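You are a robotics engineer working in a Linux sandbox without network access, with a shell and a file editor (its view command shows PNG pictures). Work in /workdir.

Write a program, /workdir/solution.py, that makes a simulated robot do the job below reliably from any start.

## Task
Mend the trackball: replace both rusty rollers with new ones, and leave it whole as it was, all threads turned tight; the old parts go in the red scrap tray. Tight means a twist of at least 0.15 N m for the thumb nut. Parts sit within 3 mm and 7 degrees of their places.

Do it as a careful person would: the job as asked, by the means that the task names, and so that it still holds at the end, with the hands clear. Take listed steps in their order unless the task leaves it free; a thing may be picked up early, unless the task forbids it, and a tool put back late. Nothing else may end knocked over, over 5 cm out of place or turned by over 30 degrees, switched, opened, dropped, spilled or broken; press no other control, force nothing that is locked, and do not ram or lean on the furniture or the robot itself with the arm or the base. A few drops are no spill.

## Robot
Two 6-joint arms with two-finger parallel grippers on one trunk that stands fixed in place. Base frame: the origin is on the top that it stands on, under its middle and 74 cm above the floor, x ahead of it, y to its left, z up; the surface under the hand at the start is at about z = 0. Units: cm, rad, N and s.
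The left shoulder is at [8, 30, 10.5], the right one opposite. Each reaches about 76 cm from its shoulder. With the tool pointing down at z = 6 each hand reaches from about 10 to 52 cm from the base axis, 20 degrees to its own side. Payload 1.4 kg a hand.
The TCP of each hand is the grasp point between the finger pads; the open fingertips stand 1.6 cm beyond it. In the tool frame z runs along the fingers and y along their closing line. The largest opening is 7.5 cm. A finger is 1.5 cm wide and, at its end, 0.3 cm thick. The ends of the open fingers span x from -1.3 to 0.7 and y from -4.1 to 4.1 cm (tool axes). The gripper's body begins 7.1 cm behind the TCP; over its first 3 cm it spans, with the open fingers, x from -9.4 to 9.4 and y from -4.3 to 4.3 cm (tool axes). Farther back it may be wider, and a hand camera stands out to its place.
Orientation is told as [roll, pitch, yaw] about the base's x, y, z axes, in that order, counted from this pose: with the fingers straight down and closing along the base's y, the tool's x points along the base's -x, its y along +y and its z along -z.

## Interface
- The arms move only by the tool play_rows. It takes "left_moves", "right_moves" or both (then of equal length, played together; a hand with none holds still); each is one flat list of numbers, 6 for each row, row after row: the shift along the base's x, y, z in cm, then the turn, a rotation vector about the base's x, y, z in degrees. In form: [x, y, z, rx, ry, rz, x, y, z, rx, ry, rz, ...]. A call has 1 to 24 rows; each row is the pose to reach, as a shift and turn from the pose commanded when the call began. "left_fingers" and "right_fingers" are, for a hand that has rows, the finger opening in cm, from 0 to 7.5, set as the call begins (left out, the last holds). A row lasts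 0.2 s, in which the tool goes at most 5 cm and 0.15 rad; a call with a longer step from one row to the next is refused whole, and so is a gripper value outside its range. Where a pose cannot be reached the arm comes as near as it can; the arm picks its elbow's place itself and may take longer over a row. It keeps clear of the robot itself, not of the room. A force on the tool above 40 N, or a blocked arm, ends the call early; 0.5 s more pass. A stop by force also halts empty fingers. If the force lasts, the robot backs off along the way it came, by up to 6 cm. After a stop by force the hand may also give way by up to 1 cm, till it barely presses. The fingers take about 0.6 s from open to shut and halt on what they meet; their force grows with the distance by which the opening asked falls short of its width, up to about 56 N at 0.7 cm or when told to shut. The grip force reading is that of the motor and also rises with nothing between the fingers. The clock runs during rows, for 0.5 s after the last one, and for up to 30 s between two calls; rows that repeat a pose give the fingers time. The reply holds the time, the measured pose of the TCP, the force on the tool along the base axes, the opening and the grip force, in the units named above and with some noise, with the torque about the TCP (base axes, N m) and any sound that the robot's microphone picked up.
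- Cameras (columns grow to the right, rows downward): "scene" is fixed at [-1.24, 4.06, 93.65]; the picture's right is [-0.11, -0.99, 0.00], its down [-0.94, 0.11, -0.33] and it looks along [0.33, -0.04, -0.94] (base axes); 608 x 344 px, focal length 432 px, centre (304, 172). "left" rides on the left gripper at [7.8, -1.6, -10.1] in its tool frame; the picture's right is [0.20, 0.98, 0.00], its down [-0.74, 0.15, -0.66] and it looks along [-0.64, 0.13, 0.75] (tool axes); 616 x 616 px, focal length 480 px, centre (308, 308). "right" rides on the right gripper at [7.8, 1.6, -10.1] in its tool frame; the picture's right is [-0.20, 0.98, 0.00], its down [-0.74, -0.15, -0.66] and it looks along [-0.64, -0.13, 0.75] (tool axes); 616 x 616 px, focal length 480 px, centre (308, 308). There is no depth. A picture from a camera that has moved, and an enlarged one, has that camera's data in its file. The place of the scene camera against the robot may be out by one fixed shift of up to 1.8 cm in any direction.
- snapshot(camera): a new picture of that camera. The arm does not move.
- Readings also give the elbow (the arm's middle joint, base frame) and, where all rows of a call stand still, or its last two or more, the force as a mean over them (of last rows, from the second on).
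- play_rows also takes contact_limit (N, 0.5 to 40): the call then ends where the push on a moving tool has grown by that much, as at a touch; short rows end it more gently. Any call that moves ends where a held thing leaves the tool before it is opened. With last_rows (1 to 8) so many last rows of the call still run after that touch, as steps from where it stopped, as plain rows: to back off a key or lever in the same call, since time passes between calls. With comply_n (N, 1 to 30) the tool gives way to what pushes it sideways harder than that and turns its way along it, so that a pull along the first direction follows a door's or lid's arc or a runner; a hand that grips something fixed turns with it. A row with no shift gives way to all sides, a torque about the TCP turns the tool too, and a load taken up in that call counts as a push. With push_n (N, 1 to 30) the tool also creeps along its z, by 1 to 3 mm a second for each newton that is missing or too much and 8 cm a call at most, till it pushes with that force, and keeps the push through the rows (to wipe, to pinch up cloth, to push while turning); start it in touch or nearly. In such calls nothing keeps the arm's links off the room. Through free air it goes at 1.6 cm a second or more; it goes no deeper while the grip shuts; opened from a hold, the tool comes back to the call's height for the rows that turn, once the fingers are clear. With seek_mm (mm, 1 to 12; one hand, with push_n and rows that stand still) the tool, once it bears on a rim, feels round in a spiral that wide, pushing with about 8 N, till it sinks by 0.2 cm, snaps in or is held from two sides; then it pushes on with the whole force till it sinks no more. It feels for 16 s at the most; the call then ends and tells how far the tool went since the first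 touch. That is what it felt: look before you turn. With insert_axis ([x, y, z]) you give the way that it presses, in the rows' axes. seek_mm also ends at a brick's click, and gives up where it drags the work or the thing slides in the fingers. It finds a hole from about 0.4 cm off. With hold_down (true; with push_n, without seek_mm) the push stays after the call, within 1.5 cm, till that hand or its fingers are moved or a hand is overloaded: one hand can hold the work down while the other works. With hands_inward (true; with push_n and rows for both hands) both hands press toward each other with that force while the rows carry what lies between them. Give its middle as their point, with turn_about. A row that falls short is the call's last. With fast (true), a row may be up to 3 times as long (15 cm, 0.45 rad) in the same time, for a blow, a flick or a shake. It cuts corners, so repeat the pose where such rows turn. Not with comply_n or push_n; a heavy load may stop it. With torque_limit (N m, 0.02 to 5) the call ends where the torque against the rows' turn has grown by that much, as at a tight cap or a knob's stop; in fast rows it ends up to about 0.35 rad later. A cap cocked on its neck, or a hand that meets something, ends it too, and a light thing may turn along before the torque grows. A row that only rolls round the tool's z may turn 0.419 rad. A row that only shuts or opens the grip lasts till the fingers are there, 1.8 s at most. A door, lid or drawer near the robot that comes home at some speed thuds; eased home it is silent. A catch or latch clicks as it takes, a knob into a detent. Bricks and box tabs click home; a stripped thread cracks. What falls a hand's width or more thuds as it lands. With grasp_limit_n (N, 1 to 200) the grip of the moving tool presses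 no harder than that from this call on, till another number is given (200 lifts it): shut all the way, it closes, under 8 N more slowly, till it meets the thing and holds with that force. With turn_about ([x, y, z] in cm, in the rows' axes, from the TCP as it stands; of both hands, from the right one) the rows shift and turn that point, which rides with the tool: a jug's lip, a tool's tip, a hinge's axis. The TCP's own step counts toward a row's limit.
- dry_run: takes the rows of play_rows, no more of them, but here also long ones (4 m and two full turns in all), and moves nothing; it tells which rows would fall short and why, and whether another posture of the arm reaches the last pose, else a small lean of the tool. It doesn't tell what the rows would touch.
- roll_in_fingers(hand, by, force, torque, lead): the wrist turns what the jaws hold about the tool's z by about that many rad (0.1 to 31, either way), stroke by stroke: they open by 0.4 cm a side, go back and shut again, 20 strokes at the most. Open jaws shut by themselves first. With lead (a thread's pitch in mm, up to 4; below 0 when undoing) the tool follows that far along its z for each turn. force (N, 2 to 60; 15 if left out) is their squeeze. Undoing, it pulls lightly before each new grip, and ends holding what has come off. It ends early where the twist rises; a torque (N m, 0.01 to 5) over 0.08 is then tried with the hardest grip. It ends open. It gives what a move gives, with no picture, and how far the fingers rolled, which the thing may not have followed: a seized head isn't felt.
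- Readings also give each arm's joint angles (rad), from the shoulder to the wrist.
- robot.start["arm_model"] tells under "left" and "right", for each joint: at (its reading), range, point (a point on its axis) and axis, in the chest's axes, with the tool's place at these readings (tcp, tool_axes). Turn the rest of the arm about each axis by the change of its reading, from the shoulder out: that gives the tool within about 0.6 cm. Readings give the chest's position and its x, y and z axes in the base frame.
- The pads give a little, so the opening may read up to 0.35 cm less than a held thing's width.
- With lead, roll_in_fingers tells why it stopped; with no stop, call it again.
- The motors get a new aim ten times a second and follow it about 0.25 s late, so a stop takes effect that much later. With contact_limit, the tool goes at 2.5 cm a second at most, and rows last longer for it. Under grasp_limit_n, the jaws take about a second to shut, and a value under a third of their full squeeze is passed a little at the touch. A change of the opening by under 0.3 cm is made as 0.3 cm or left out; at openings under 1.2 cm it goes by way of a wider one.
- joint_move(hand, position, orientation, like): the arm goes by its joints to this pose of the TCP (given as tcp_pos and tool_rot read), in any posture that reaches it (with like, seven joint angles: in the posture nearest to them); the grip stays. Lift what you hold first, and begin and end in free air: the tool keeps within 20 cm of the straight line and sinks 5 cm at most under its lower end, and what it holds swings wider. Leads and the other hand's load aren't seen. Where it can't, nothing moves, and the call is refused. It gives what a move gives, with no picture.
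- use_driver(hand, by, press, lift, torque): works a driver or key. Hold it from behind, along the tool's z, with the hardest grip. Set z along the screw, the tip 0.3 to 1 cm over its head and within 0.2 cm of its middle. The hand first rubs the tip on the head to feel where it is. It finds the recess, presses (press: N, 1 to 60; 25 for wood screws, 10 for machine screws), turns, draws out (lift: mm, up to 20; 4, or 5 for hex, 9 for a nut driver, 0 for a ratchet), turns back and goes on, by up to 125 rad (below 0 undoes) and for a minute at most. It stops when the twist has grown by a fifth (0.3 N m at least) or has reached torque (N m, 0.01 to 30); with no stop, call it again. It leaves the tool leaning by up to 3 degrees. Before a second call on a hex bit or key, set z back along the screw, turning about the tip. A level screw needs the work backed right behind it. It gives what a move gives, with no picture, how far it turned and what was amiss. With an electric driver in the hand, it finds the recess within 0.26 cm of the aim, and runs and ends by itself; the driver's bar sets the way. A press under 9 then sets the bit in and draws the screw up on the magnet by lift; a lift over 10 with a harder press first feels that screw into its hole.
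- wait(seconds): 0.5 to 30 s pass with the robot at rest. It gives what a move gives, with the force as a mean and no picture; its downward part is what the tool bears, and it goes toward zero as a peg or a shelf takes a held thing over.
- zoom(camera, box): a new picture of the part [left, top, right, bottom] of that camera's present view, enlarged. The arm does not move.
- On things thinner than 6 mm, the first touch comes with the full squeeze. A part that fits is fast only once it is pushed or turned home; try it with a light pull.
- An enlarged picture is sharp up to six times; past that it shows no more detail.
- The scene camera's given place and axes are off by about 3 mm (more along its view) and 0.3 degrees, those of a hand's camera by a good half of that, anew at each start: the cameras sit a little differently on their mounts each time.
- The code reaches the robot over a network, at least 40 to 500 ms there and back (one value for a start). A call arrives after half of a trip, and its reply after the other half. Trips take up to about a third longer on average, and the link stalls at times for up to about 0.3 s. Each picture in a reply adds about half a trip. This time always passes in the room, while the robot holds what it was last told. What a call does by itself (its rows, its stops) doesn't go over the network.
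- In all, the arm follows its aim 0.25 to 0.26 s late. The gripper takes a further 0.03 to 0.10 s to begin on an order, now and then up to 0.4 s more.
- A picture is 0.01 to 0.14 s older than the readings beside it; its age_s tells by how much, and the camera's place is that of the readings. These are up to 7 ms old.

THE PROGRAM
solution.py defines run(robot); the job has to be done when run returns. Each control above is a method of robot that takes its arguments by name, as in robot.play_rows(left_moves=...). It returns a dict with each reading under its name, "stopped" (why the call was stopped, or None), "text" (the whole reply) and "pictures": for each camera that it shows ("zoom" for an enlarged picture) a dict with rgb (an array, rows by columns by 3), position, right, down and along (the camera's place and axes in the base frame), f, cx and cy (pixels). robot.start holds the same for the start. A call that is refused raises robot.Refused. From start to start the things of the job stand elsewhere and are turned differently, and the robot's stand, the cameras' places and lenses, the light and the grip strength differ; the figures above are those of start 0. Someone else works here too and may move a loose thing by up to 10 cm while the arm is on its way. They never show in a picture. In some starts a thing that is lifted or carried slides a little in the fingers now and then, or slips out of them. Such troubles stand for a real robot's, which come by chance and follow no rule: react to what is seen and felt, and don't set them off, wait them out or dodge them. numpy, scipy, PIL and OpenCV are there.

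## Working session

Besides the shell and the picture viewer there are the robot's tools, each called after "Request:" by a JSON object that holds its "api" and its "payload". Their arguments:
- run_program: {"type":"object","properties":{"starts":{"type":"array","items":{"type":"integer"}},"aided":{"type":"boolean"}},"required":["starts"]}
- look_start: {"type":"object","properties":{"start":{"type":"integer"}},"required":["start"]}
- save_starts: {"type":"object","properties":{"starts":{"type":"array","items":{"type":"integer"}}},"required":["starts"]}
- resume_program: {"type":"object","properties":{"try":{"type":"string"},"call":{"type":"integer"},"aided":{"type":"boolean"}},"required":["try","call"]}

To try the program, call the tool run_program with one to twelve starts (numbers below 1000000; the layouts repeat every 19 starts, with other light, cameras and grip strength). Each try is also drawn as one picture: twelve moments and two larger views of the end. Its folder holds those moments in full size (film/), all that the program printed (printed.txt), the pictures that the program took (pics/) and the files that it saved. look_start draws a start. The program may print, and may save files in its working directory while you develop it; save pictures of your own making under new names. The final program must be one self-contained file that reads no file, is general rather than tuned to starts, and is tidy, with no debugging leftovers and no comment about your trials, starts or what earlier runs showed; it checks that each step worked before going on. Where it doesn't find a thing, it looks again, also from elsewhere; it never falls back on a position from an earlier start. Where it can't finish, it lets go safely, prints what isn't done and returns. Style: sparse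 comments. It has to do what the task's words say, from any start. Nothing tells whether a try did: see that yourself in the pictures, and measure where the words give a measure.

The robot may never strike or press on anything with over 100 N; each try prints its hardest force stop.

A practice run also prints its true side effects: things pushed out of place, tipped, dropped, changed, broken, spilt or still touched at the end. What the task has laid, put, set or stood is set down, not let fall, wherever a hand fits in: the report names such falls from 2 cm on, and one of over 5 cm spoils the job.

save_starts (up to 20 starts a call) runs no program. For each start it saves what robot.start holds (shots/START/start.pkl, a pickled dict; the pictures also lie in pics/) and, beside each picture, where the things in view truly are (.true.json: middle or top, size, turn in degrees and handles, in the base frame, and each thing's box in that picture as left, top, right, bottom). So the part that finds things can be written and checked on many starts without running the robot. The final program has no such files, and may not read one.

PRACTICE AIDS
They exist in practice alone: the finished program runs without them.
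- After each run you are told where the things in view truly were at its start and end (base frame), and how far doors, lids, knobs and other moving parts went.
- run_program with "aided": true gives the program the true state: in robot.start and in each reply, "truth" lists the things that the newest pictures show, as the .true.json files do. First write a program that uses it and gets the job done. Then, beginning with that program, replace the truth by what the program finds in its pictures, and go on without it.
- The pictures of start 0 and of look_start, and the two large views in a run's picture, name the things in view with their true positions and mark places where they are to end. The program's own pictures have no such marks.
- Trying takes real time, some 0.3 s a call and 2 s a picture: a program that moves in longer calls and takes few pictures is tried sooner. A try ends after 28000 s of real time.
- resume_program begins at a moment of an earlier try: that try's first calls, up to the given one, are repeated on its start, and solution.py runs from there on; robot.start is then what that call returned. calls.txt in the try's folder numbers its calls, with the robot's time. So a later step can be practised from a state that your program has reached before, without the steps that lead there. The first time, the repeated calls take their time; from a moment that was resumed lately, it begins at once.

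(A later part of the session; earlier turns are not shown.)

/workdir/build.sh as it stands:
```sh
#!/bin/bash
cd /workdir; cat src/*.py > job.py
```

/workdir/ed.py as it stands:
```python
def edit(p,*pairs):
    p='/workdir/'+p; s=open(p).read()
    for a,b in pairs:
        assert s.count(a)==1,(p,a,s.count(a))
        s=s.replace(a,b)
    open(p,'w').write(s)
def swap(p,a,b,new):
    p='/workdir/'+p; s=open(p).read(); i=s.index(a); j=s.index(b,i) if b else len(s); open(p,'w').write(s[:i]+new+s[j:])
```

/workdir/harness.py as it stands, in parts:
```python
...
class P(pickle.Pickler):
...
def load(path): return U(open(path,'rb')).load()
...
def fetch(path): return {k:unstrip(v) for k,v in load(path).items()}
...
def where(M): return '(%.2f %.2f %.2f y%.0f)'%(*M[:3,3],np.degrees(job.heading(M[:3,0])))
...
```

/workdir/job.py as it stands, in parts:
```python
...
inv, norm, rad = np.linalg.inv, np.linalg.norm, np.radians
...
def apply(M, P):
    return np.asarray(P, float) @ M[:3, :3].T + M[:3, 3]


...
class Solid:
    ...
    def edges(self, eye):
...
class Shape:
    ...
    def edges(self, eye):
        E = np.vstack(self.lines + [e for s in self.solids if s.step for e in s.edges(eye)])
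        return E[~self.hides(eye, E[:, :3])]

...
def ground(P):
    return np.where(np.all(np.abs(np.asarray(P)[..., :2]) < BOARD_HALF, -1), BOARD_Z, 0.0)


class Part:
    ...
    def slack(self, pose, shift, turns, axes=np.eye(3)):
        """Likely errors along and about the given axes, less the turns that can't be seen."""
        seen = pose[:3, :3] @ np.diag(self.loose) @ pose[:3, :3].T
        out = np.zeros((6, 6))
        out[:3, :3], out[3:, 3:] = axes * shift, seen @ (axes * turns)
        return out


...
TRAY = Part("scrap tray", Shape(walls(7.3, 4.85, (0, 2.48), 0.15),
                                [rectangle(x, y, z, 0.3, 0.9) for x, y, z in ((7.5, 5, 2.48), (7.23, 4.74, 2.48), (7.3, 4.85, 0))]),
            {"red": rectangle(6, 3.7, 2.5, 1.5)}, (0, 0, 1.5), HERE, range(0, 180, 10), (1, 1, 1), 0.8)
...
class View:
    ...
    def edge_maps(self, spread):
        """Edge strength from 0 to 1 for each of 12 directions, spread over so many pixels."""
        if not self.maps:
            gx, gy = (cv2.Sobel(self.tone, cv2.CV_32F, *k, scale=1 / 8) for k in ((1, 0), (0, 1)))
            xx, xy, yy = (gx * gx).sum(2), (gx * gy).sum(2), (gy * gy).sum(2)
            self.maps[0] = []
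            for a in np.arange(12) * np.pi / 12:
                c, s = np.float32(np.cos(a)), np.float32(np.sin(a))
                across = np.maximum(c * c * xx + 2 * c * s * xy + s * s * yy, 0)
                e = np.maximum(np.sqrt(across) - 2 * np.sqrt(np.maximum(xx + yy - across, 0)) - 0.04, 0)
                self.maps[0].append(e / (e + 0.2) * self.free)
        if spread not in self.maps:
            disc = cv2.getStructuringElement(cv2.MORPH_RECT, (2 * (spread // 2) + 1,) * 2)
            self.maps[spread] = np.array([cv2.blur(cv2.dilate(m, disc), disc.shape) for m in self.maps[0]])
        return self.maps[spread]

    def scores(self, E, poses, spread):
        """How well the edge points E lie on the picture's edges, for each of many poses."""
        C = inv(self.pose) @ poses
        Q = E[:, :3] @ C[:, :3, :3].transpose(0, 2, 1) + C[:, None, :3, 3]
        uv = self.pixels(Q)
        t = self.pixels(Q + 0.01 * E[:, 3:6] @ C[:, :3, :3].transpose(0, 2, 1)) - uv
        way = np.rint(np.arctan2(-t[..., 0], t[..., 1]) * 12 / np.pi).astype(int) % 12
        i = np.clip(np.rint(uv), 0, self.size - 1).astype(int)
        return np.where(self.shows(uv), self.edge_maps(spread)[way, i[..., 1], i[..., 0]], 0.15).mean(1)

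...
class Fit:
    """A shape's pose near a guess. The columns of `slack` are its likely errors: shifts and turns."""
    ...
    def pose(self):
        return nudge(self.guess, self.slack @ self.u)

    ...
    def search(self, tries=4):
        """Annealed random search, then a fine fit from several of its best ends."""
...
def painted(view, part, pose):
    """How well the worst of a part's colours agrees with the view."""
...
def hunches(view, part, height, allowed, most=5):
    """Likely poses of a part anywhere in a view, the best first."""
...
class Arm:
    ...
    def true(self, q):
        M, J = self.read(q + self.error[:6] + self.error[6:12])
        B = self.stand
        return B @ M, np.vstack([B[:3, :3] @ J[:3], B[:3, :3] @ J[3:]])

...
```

```bash
cd /workdir; ls runs/027_start44 runs/027_start44/pics | head -80; python -c "
from PIL import Image; import glob
for f in sorted(glob.glob('runs/027_start44/pics/*zoom*.png')): print(f, Image.open(f).size)"; cat runs/027_start44/trace.txt | cut -c1-220
```

```text
runs/027_start44:
calls.txt
cp_00.pkl
cp_01.pkl
cp_02.pkl
cp_03.pkl
film
film.png
k0004_board.pkl
k0006_peer.pkl
k0008_peer.pkl
k0010_peer.pkl
k0017_spot001.pkl
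k0017_spot002.pkl
k0017_spot003.pkl
k0017_spot004.pkl
k0017_spot005.pkl
k0017_spot006.pkl
k0017_spot007.pkl
k0017_spot008.pkl
k0017_spot009.pkl
k0017_spot010.pkl
k0017_spot011.pkl
k0017_spot012.pkl
k0017_spot013.pkl
k0019_peer.pkl
k0021_peer.pkl
k0023_peer.pkl
k0025_peer.pkl
k0025_spot014.pkl
k0025_spot015.pkl
k0027_peer.pkl
k0027_spot016.pkl
k0027_spot017.pkl
k0029_peer.pkl
k0029_spot018.pkl
k0031_peer.pkl
k0031_spot019.pkl
k0034_peer.pkl
k0034_spot020.pkl
k0036_peer.pkl
k0036_spot021.pkl
k0038_peer.pkl
k0038_spot022.pkl
k0040_peer.pkl
k0040_spot023.pkl
k0042_peer.pkl
k0042_spot024.pkl
k0044_peer.pkl
k0044_spot025.pkl
k0046_peer.pkl
k0046_spot026.pkl
k0050_peer.pkl
k0050_spot027.pkl
k0052_peer.pkl
k0052_spot028.pkl
k0054_peer.pkl
k0054_spot029.pkl
k0056_locate.pkl
k0059_locate.pkl
k0062_locate.pkl
log.pkl
pics
printed.txt
solution.py
trace.txt

runs/027_start44/pics:
000_left.json
000_left.png
000_right.json
000_right.png
000_scene.json
000_scene.png
005_left.json
005_left.png
007_left.json
007_left.png
010_left.json
010_left.png
runs/027_start44/pics/015_zoom.png (608, 344)
runs/027_start44/pics/016_zoom.png (608, 344)
runs/027_start44/pics/017_zoom.png (608, 344)
runs/027_start44/pics/018_zoom.png (608, 344)
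runs/027_start44/pics/019_zoom.png (608, 344)
runs/027_start44/pics/020_zoom.png (608, 344)
#0 CHECKPOINT 00 t=0
#0 STEP 0 making ready
#2 CHECKPOINT 01 t=4
#2 STEP 1 finding the trackball
#3   travel left (-2.01 2.27 18.14 y-45 l8) 3.6s
#4   board [('0.65/0.32', '[-1.47 4.66 0.05 0.3 -0.6 0.7]')]
#5   travel left (-2.16 2.04 16.03 y-42 l4) 3.0s
#6   peer ((0, 0), 0, 16) case 0.68/634[-0.05 -0.07 -0.03 -0.5 0.3 -0.3] ar 0.61/267[0.01 0.00 0.00 -0.0 0.1 0.0]
#7   travel left (-2.20 1.97 13.93 y3 l4) 3.4s
#8   peer ((0, 0), 0.8, 14) case 0.68/496[-0.01 0.00 0.03 -0.0 -0.0 -0.0] ar -
#9   travel left (-2.24 1.99 14.03 y-88 l4) 4.0s
#10   peer ((0, 0), -0.8, 14) case 0.64/567[0.13 0.09 -0.03 0.0 -0.0 0.4] ar 0.60/241[0.01 0.00 -0.00 -0.0 0.0 0.0]
#10 CHECKPOINT 02 t=18
#10 STEP 2 finding the tray and the new rollers
#11   travel left (-5.88 25.09 14.90 y-1 l1) 4.0s
#17   scene shift [-0.49 -1.11 -0.10 0.2 -0.4 1.1] origin in base [31.16  7.62  0.02] by scene [29.8   6.92 -0.05] 3.6s
#17   spot scrap tray None 0.6s
#17   spot new roller ('0.74/0.99', '(-6.93 -21.71 2.34 y104)') 1.7s
#17   spot new roller None 1.6s
#17   spot scrap tray None 1.2s
#17   spot new roller None 80.9s
#17   spot scrap tray None 0.0s
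#17   spot new roller None 1.8s
#17   spot scrap tray None 0.6s
#17   spot new roller None 1.6s
#17   spot scrap tray None 0.0s
#17   spot new roller None 1.9s
#17   spot scrap tray None 0.0s
#17   spot new roller None 0.1s
#18   travel right (-1.83 -2.59 15.97 y55 l12) 4.6s
#19   peer ((0, 0), 0, 16) case 0.65/668[-0.18 -0.15 -0.28 -0.6 0.5 -0.9] ar 0.65/188[-0.01 -0.01 -0.01 0.1 -0.1 -0.0]
#20   travel right (-1.75 -2.49 14.18 y100 l8) 4.1s
#21   peer ((0, 0), 0.8, 14) case 0.68/539[-0.01 -0.11 -0.10 -0.1 0.2 -0.1] ar 0.70/459[0.00 -0.02 -0.01 0.1 0.0 -0.0]
#22   travel right (-1.79 -2.47 13.89 y11 l8) 4.8s
#23   peer ((0, 0), -0.8, 14) case 0.70/481[-0.06 0.15 0.00 -0.0 -0.1 0.2] ar 0.63/113[0.00 0.01 0.00 -0.0 0.0 0.0]
#24   travel right (-14.00 -26.09 13.14 y48 l4) 5.7s
#25   peer (array([-14., -26.]), 0) case 0.61/172[-0.31 0.23 0.26 0.2 0.0 -0.0] ar 0.63/473[-0.03 0.02 -0.02 0.0 -0.0 -0.0]
#25   spot scrap tray None 0.1s
#25   spot new roller None 1.9s
#26   travel right (-20.63 -15.23 12.79 y78 l4) 7.5s
#27   peer (array([-20., -12.]), 0) case 0.58/107[0.00 -0.15 -0.10 -0.3 0.1 -0.1] ar 0.65/314[-0.00 -0.12 0.01 -0.0 -0.1 -0.0]
#27   spot scrap tray None 0.0s
#27   spot new roller ('0.55/1.00', '(-11.89 6.43 2.36 y-36)') 2.4s
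#28   travel right (-2.28 -15.86 12.86 y43 l4) 7.6s
#29   peer (array([  0., -14.]), 0) case 0.65/276[0.05 0.12 0.11 0.3 -0.2 0.1] ar 0.62/278[0.00 -0.02 0.02 -0.0 -0.1 0.0]
#29   spot scrap tray None 1.5s
#30   travel right (3.11 -28.88 12.91 y17 l4) 5.0s
#31   peer (array([  6., -28.]), 0) case - ar 0.51/61[0.01 0.03 -0.12 -0.0 0.2 -0.0]
#31   spot scrap tray None 2.0s
#32   travel right (-6.60 -40.57 15.00 y-2 l1) 6.2s
#33   travel left (7.28 -2.16 13.10 y-38 l6) 3.7s
#34   peer (array([10., -4.]), 0) case 0.70/169[0.18 0.38 -0.05 0.1 -0.1 0.3] ar -
#34   spot scrap tray None 0.1s
#35   travel left (-2.23 2.06 13.06 y-41 l4) 4.5s
#36   peer (array([0., 0.]), 0) case 0.69/682[0.07 0.07 -0.02 0.1 -0.1 0.1] ar 0.61/181[0.00 0.00 0.00 -0.1 0.0 -0.0]
#36   spot scrap tray None 0.4s
#37   travel left (5.16 11.20 12.95 y-21 l4) 3.5s
#38   peer (array([ 8., 10.]), 0) case 0.61/168[-0.07 -0.15 0.08 -0.2 -0.1 -0.1] ar 0.69/138[0.00 -0.00 0.02 0.0 -0.0 -0.1]
#38   spot scrap tray None 0.0s
#39   travel left (-6.74 13.41 12.98 y-26 l4) 3.5s
#40   peer (array([-4., 12.]), 0) case 0.47/306[0.09 -0.02 0.12 -0.2 -0.3 0.1] ar 0.69/174[-0.02 0.02 0.04 0.0 0.1 0.0]
#40   spot scrap tray None 0.0s
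#41   travel left (-19.23 6.76 13.09 y-69 l4) 4.3s
#42   peer (array([-18.,   4.]), 0) case 0.57/295[-0.06 -0.03 -0.00 0.1 0.1 -0.1] ar 0.63/466[-0.03 -0.06 0.01 0.2 -0.0 0.2]
#42   spot scrap tray None 0.1s
#43   travel left (-14.85 23.71 13.03 y7 l4) 5.4s
#44   peer (array([-12.,  24.]), 0) case - ar 0.67/408[0.05 -0.16 0.05 -0.2 -0.5 -0.2]
#44   spot scrap tray None 0.0s
#45   travel left (0.98 25.81 12.71 y7 l4) 3.8s
#46   peer (array([ 4., 26.]), 0) case - ar 0.67/291[0.12 -0.14 0.07 -0.1 -0.3 -0.2]
#46   spot scrap tray None 0.0s
#47   travel left (-6.32 25.21 15.11 y-1 l1) 3.1s
#49   travel right (-11.88 -23.97 13.02 y126 l4) 8.2s
#50   peer (array([-14., -26.]), 1.4) case 0.61/86[0.03 -0.05 -0.02 -0.1 -0.0 -0.1] ar 0.64/440[-0.01 -0.00 0.03 -0.0 0.1 0.0]
#50   spot scrap tray None 0.0s
#50   peer (array([-20., -12.]), 1.4) None
#51   travel right (-2.20 -16.15 12.81 y123 l4) 3.6s
#52   peer (array([  0., -14.]), 1.4) case 0.70/383[-0.06 0.08 0.04 0.2 -0.0 0.2] ar 0.60/412[-0.00 -0.04 0.03 0.0 -0.1 -0.0]
#52   spot scrap tray None 0.1s
#53   travel right (3.23 -29.02 13.02 y97 l4) 3.4s
#54   peer (array([  6., -28.]), 1.4) case 0.57/125[0.01 0.08 0.15 0.3 -0.2 0.1] ar 0.61/283[0.02 0.08 -0.04 0.0 0.0 0.0]
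#54   spot scrap tray ('0.60/0.79', '(8.51 -23.11 1.33 y89)') 1.7s
#54 CHECKPOINT 03 t=115
#54 FOUND [('new roller', array([ 24.29, -13.96,   2.3 ])), ('new roller', array([19.24, 14.17,  2.37])), ('scrap tray', array([ 39.73, -15.31,   1.27]))]
#55   travel right (-9.27 -23.78 9.87 y41 l4) 5.9s
#56   locate new roller 0.65/1.00 [0.03 -0.00 0.01 -0.1 0.0 0.2] (-6.91 -21.72 2.38 y105)  case 0.62/45[-0.01 -0.02 -0.02 -0.1 0.1 -0.0] ar 0.61/363[0.14 -0.05 0.03 -0.0 -0.1 -0.1]
#57   travel right (-6.35 -40.61 15.16 y-2 l0) 4.5s
#58   travel left (-13.88 8.84 9.98 y-50 l4) 4.0s
#59   locate new roller 0.64/0.98 [0.07 -0.06 -0.04 -0.5 -0.6 -0.7] (-11.84 6.39 2.36 y-37)  case 0.63/379[-0.00 0.10 0.01 0.0 -0.0 0.0] ar 0.71/154[-0.00 -0.01 -0.00 -0.0 0.0 0.0]
#60   travel left (-6.47 25.18 14.76 y-1 l1) 4.8s
#61   travel right (5.50 -24.35 9.89 y24 l4) 3.0s
#62   locate scrap tray 0.66/0.74 [-0.06 0.15 -0.20 0.2 0.9 0.6] (8.39 -22.88 1.41 y90)  case - ar -
```

```bash
cd /workdir; python - <<'E'
from harness import *
import glob
ims=[]
for f in ['k0017_spot001','k0017_spot004','k0017_spot008','k0029_spot019','k0031_spot021','k0054_spot029']:
    g=glob.glob('runs/027_start44/'+f[:9]+'*.pkl'); g=[x for x in g if f in x] or g
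    d=fetch(g[0]); v=d['view']
    im=v.rgb.copy(); im[v.free==0]=im[v.free==0]//2+np.array([0,0,100],np.uint8)
    ims.append(cv2.resize(im,(500,int(500*im.shape[0]/im.shape[1]))))
ims=[np.pad(i,((0,500-i.shape[0]),(0,0),(0,0))) for i in ims]
cv2.imwrite('v/a.png',np.vstack([np.hstack(ims[:3])[:290],np.hstack(ims[3:])])[...,::-1])
E
```

```text
(no output)
```

View /workdir/v/a.png

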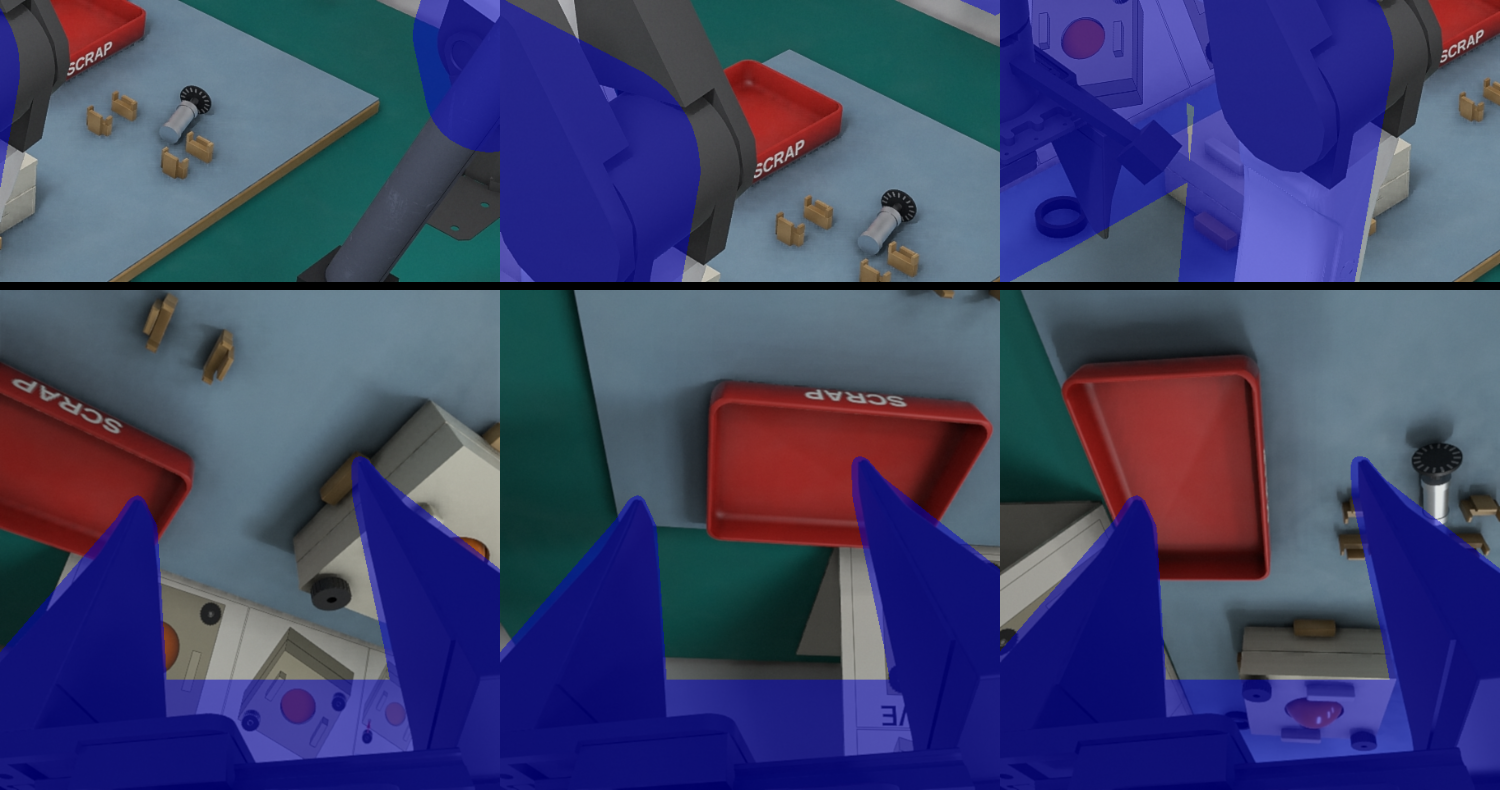

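```bash
cd /workdir; python - <<'E'
from ed import *
edit('src/c_view.py',
('''                self.maps[0].append(e / (e + 0.2) * self.free)''','''                self.maps[0].append((255 * e / (e + 0.2)).astype(np.uint8) * self.free)'''),
('''"""Edge strength from 0 to 1 for each''','''"""Edge strength from 0 to 255 for each'''),
('''self.edge_maps(spread)[way, i[..., 1], i[..., 0]], 0.15)''','''self.edge_maps(spread)[way, i[..., 1], i[..., 0]] / 255, 0.15)'''))
E
./build.sh; python - <<'E'
from harness import *
from job import *
k,j=load('runs/027_start44/cp_03.pkl')[1] if 0 else (None,None)
for f in ['k0031_spot021','k0017_spot004','k0029_spot019']:
    d=fetch('runs/027_start44/%s.pkl'%f); v=d['view']
    al=lambda P:(np.abs(P[:, 0] + 8) < 25) & (np.abs(P[:, 1]) < 44)
    h=lambda P:ground(P)
    hs=hunches(v,TRAY,h,al)
    print(f,[where(M) for M in hs])
    for M in hs:
        fit=Fit([v],TRAY.shape,M,TRAY.slack(M,(0.6,)*3,np.array([.4,.4,.35])/(1+5*TRAY.grain))).search()
        print('  ',where(fit.pose),fit.quality,fit.count,len(TRAY.shape.edges(apply(inv(fit.pose),v.pose[:3,3]))),painted(v,TRAY,fit.pose))
E
```

```text
Traceback (most recent call last):
  File "<stdin>", line 5, in <module>
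  File "/workdir/harness.py", line 55, in fetch
    def fetch(path): return {k:unstrip(v) for k,v in load(path).items()}
                                                     ~~~~^^^^^^
  File "/workdir/harness.py", line 40, in load
    def load(path): return U(open(path,'rb')).load()
                             ~~~~^^^^^^^^^^^
FileNotFoundError: [Errno 2] No such file or directory: 'runs/027_start44/k0031_spot021.pkl'
```

```bash
cd /workdir; cat > t8.py <<'E'
from harness import *
from job import *
import glob
for f in ['k0031_spot','k0017_spot004','k0029_spot']:
    d=fetch(glob.glob('runs/027_start44/%s*.pkl'%f)[0]); v=d['view']
    al=lambda P:(np.abs(P[:, 0] + 8) < 25) & (np.abs(P[:, 1]) < 44)
    h=lambda P:ground(P)
    hs=hunches(v,TRAY,h,al)
    print(f,[where(M) for M in hs])
    for M in hs:
        fit=Fit([v],TRAY.shape,M,TRAY.slack(M,(0.6,)*3,np.array([.4,.4,.35])/(1+5*TRAY.grain))).search()
        print('  ',where(fit.pose),fit.quality,fit.count,len(TRAY.shape.edges(apply(inv(fit.pose),v.pose[:3,3]))),painted(v,TRAY,fit.pose))
E
python t8.py
```

```text
k0031_spot ['(7.66 -23.52 1.40 y90)', '(10.11 -25.95 1.40 y0)', '(10.11 -25.95 1.40 y170)', '(5.23 -25.99 1.40 y0)', '(10.63 -21.18 1.40 y0)']
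   (8.37 -23.20 0.92 y90) 0.6880085864977235 242 318 1.0
   (10.53 -25.64 1.43 y0) 0.37309455047277307 272 302 0.6363636363636364
   (10.59 -25.67 1.21 y180) 0.3754019929062572 273 302 0.6363636363636364
   (5.81 -25.69 1.02 y0) 0.41050137880431586 218 302 0.6363636363636364
   (10.82 -20.92 1.19 y-1) 0.24200309632152253 249 344 0.6666666666666666
k0017_spot004 ['(7.48 -24.25 1.40 y100)', '(6.76 -28.29 1.40 y140)', '(8.81 -25.14 1.40 y10)', '(5.17 -29.96 1.40 y60)', '(8.81 -25.14 1.40 y170)']
   (8.42 -23.58 1.67 y97) 0.37381531921831024 234 344 0.6
   (7.30 -28.56 2.29 y136) 0.3714218652788859 283 344 0.5
   (10.02 -24.67 2.05 y2) 0.3204293378876084 259 344 0.5
   (5.16 -30.20 1.82 y61) 0.20443587651872772 304 344 0.375
   (9.43 -24.82 1.64 y173) 0.2758073452160916 245 344 0.5263157894736842
k0029_spot ['(8.40 -22.79 1.40 y90)', '(10.87 -20.32 1.40 y0)', '(10.88 -21.15 1.40 y170)', '(9.25 -19.52 1.40 y60)', '(6.91 -25.15 1.40 y60)']
   (8.49 -23.05 1.45 y90) 0.4878745565456745 157 318 1.0
   (10.50 -20.31 1.57 y1) 0.43223849730061265 152 302 0.75
   (11.12 -20.82 1.67 y177) 0.47528240747747297 128 302 0.9166666666666666
   (8.63 -19.54 1.12 y77) 0.3460062652631282 161 344 0.6470588235294118
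   (7.03 -24.49 1.85 y70) 0.24432012963606595 136 318 1.0
```

```bash
cd /workdir; python - <<'E'
import json,glob
for s in range(19):
    out=[]
    seen={}
    for f in glob.glob('shots/%d/**/*.true.json'%s,recursive=True):
        d=json.load(open(f))
        L=d if isinstance(d,list) else d.get('things',d)
        for t in L:
            seen[t['name']+str(t.get('middle',t.get('top')))]=t
    print(s,[(t['name'][:12],t.get('middle',t.get('top')),t.get('turn')) for t in seen.values() if 'new' in t['name'] or 'tray' in t['name']])
E
```

```text
0 [('new roller', None, None), ('red scrap tr', [22.2, -24.5, 1.8], None), ('scrap tray', None, None)]
1 [('new roller', None, None), ('red scrap tr', [39.8, -15.4, 1.8], None), ('scrap tray', None, None)]
2 [('new roller', None, None), ('red scrap tr', [39.8, -15.4, 1.8], None), ('scrap tray', None, None)]
3 [('new roller', None, None), ('red scrap tr', [44.8, -20.4, 1.8], None), ('scrap tray', None, None)]
4 [('new roller', None, None), ('red scrap tr', [38.2, -14.6, 1.8], None), ('scrap tray', None, None)]
5 [('new roller', None, None), ('red scrap tr', [39.8, -25.4, 1.8], None), ('scrap tray', None, None)]
6 [('new roller', None, None), ('red scrap tr', [39.8, -15.4, 1.8], None), ('scrap tray', None, None)]
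7 [('new roller', None, None), ('red scrap tr', [39.8, -15.4, 1.8], None), ('scrap tray', None, None)]
8 [('new roller', None, None), ('red scrap tr', [38.0, -13.7, 1.8], None), ('scrap tray', None, None)]
9 [('new roller', None, None), ('red scrap tr', [39.8, -15.4, 1.8], None), ('scrap tray', None, None)]
10 [('new roller', None, None), ('red scrap tr', [44.8, -15.4, 1.8], None), ('scrap tray', None, None)]
11 [('new roller', None, None), ('red scrap tr', [44.8, -25.4, 1.8], None), ('scrap tray', None, None)]
12 [('new roller', None, None), ('red scrap tr', [42.1, -15.5, 1.8], None), ('scrap tray', None, None)]
13 [('new roller', None, None), ('red scrap tr', [44.8, -15.4, 1.8], None), ('scrap tray', None, None)]
14 [('new roller', None, None), ('red scrap tr', [44.8, -15.4, 1.8], None), ('scrap tray', None, None)]
15 [('new roller', None, None), ('red scrap tr', [39.8, -15.4, 1.8], None), ('scrap tray', None, None)]
16 [('new roller', None, None), ('red scrap tr', [43.9, -24.8, 1.8], None), ('scrap tray', None, None)]
17 [('new roller', None, None), ('scrap tray', None, None)]
18 [('new roller', None, None), ('red scrap tr', [29.8, -21.6, 1.8], None), ('scrap tray', None, None)]
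```

```bash
cd /workdir; f=$(ls shots/2/*/*.true.json shots/2/*.true.json 2>/dev/null | grep scene); cat $f | head -c 2500; echo; cat runs/027_start127/trace.txt | cut -c1-200 | head -60
```

```text
{"time_s": 0.0, "things": [{"name": "new roller", "centre": [41.2, 2.3, 2.4], "size": [4.8, 2.6, 2.6], "yaw": 99.0, "tilt": 13, "foot_top_z": [0.7, 4.2], "box": [273, 120, 297, 132]}, {"name": "new roller", "centre": [9.3, -5.4, 1.1], "size": [4.8, 2.6, 2.6], "yaw": -143.0, "tilt": 35, "foot_top_z": [-1.0, 3.1], "box": [311, 269, 335, 297]}, {"name": "ball", "centre": [31.3, 7.6, 4.9], "size": [5.7, 5.7, 5.7], "yaw": -90.0, "tilt": 1, "foot_top_z": [1.9, 7.8], "box": [242, 150, 270, 175]}, {"name": "trackball cover", "centre": [31.3, 7.6, 5.7], "size": [12.8, 12.8, 3.4], "yaw": -90.0, "tilt": 0, "foot_top_z": [4.0, 7.4], "box": [220, 131, 290, 197]}, {"name": "thumb nut", "centre": [26.3, 12.6, 6.9], "size": [2.4, 2.4, 1.2], "yaw": -90.0, "tilt": 0, "foot_top_z": [6.3, 7.5], "box": [220, 177, 234, 191]}, {"name": "thumb nut", "centre": [36.3, 2.6, 6.9], "size": [2.4, 2.4, 1.2], "yaw": -90.0, "tilt": 0, "foot_top_z": [6.3, 7.5], "box": [275, 130, 289, 143]}, {"name": "red scrap tray", "top": [39.8, -15.4, 1.8], "size": [14.0, 9.0], "yaw": 90.0}, {"name": "scrap tray", "centre": [39.8, -15.4, 2.7], "size": [15.0, 10.0, 2.5], "yaw": -90.0, "tilt": 0, "foot_top_z": [1.4, 3.9], "box": [333, 107, 409, 156]}, {"name": "trackball base", "centre": [31.3, 7.6, 4.2], "size": [12.8, 12.8, 5.5], "yaw": -90.0, "tilt": 0, "foot_top_z": [1.4, 6.9], "box": [222, 136, 290, 201]}, {"name": "trackball project board", "centre": [31.3, 7.6, 1.6], "size": [74.0, 30.0, 3.2], "yaw": -90.0, "tilt": 0, "foot_top_z": [0.0, 3.2], "box": [62, 104, 446, 247]}, {"name": "trackball leaflet", "centre": [56.8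, 6.5, 13.3], "size": [42.0, 19.3, 26.5], "yaw": -91.0, "tilt": 0, "foot_top_z": [0.0, 26.5], "box": [151, 0, 374, 106]}, {"name": "monitor plug", "centre": [30.1, 55.3, 0.6], "size": [1.2, 1.2, 5.0], "yaw": -90.0, "tilt": 90, "foot_top_z": [0.0, 1.2], "box": [20, 174, 27, 187]}, {"name": "monitor plug", "centre": [30.1, 59.5, 0.6], "size": [1.2, 1.2, 5.0], "yaw": -90.0, "tilt": 90, "foot_top_z": [0.0, 1.2], "box": [0, 163, 8, 187]}, {"name": "patch lead", "centre": [20.5, 57.5, 0.3], "corners": [[15.1, 59.4, 0.2], [14.9, 55.9, 0.2], [27.7, 55.3, 0.6], [27.7, 59.5, 0.6]], "top_z": 0.6, "box": [0, 186, 22, 253]}]}
#0 CHECKPOINT 00 t=0
#0 STEP 0 making ready
#2 CHECKPOINT 01 t=5
#2 STEP 1 finding the trackball
#3   travel left (-2.20 2.13 17.87 y-45 l8) 3.8s
#4   board [('0.65/0.40', '[1.72 3.87 -0.39 -3.2 3.7 3.1]')]
#5   travel left (-2.27 2.07 15.83 y-42 l4) 3.8s
#6   peer ((0, 0), 0, 16) case 0.68/619[-1.46 -0.96 0.12 2.9 -3.3 -0.7] ar 0.56/255[0.03 0.00 -0.01 0.1 0.2 0.1]
#7   travel left (-2.41 1.82 13.96 y8 l4) 5.5s
#8   peer ((0, 0), 0.8, 14) case 0.69/517[-0.22 0.19 -0.12 0.3 0.0 -0.1] ar 0.54/53[0.01 -0.00 0.00 -0.0 0.0 -0.0]
#9   travel left (-2.49 1.81 13.95 y-82 l4) 4.8s
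#10   peer ((0, 0), -0.8, 14) case 0.67/550[0.13 0.02 -0.02 -0.1 -0.1 0.4] ar 0.60/235[0.00 -0.01 -0.01 -0.0 -0.0 0.0]
#10 CHECKPOINT 02 t=23
#10 STEP 2 finding the tray and the new rollers
#11   travel left (-11.20 25.99 15.26 y-4 l4) 4.5s
#17   scene shift [-7.95 -1.54 0.34 -0.1 0.1 3.6] origin in base [37.82  9.68 -0.09] by scene [37.28  7.67 -0.53] 78.1s
#17   spot scrap tray None 0.0s
#17   spot new roller ('0.60/0.71', '(-9.86 -27.46 2.44 y-69)') 1.5s
#17   spot new roller None 1.5s
#17   spot scrap tray None 0.0s
#17   spot new roller None 1.4s
#17   spot scrap tray None 0.0s
#17   spot new roller None 1.4s
#17   spot scrap tray None 0.0s
#17   spot new roller None 1.5s
#17   spot scrap tray None 0.0s
#17   spot new roller None 1.5s
#17   spot scrap tray None 0.0s
#17   spot new roller None 1.5s
#18   travel right (-2.45 -2.36 16.15 y48 l20) 7.8s
#19   peer ((0, 0), 0, 16) case 0.71/502[1.61 2.01 -0.23 -0.0 0.3 3.1] ar 0.73/222[-0.03 -0.02 -0.01 0.1 -0.0 0.0]
#20   travel right (-1.85 -2.26 13.71 y95 l12) 5.4s
#21   peer ((0, 0), 0.8, 14) case 0.70/523[0.01 0.10 -0.10 0.0 0.1 -0.1] ar 0.75/475[-0.02 -0.03 -0.01 0.1 -0.0 -0.1]
#22   travel right (-1.88 -2.38 14.17 y6 l12) 7.0s
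#23   peer ((0, 0), -0.8, 14) case 0.73/472[-0.12 0.08 0.01 -0.0 -0.0 0.2] ar 0.71/140[0.01 -0.01 0.00 0.0 0.0 0.0]
#24   travel right (-16.34 -27.82 13.16 y34 l4) 6.6s
#25   peer (array([-14., -26.]), 0) case 0.65/42[0.06 0.05 0.17 0.1 -0.1 0.0] ar 0.67/487[-0.05 0.02 0.01 0.0 0.0 -0.1]
#25   spot scrap tray ('0.58/0.59', '(8.08 -23.16 1.56 y88)') 1.3s
#25   spot new roller ('0.70/0.74', '(-12.69 -25.41 2.33 y166)') 2.1s
#25 CHECKPOINT 03 t=54
#25 FOUND [('new roller', array([ 26.91, -20.  ,   2.34])), ('new roller', array([ 24.09, -17.94,   2.24])), ('scrap tray', array([ 44.87, -15.78,   1.43]))]
#26   travel right (-12.75 -28.76 9.86 y26 l4) 8.5s
#27   spot new roller None 2.1s
#27   locate new roller None None (-9.86 -27.46 2.44 y-69)  case - ar 0.68/274[0.07 -0.02 0.05 0.1 -0.3 0.1]
#27 MISHAP Mishap: a new roller is not where it was
#27 RECOVER {'keep': True}
#29   travel right (-12.63 -28.78 12.85 y26 l4) 2.2s
#30   peer (array([ -9.86, -27.46]), 0) case - ar 0.65/366[0.05 0.02 0.03 0.0 -0.0 0.0]
#30   spot new roller None 2.4s
#31   travel right (-12.58 -28.92 13.06 y100 l4) 7.8s
#32   peer (array([ -9.86, -27.46]), 1.3) case 0.56/82[0.07 -0.01 0.02 -0.0 -0.1 -0.1] ar 0.69/318[-0.02 0.02 0.00 0.0 0.0 -0.1]
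#32   spot new roller ('0.69/0.98', '(-16.49 -14.31 1.47 y41)') 2.0s
#33   travel right (-17.94 -16.98 9.79 y59 l3) 7.0s
#34   locate new roller 0.65/1.00 [0.16 -0.13 0.13 1.8 -2.0 -0.0] (-16.33 -14.44 1.60 y41)  case 0.67/151[0.03 -0.09 -0.04 -0.1 0.0 -0.1] ar 0.70/423[-0.05 -0.09 0.03 0.0 -0.0 -0.0]
#35   travel right (-15.25 -27.02 9.95 y34 l4) 4.4s
#36   locate new roller 0.71/0.99 [-0.03 0.00 0.02 0.0 0.1 0.1] (-12.74 -25.41 2.38 y166)  case - ar 0.69/421[-0.03 0.06 0.03 0.1 -0.1 0.0]
#37   travel right (5.21 -24.20 10.00 y21 l4) 5.5s
#38   locate scrap tray 0.72/0.83 [0.24 -0.04 -0.22 1.0 0.7 2.0] (8.34 -23.20 1.33 y90)  case - ar -
```

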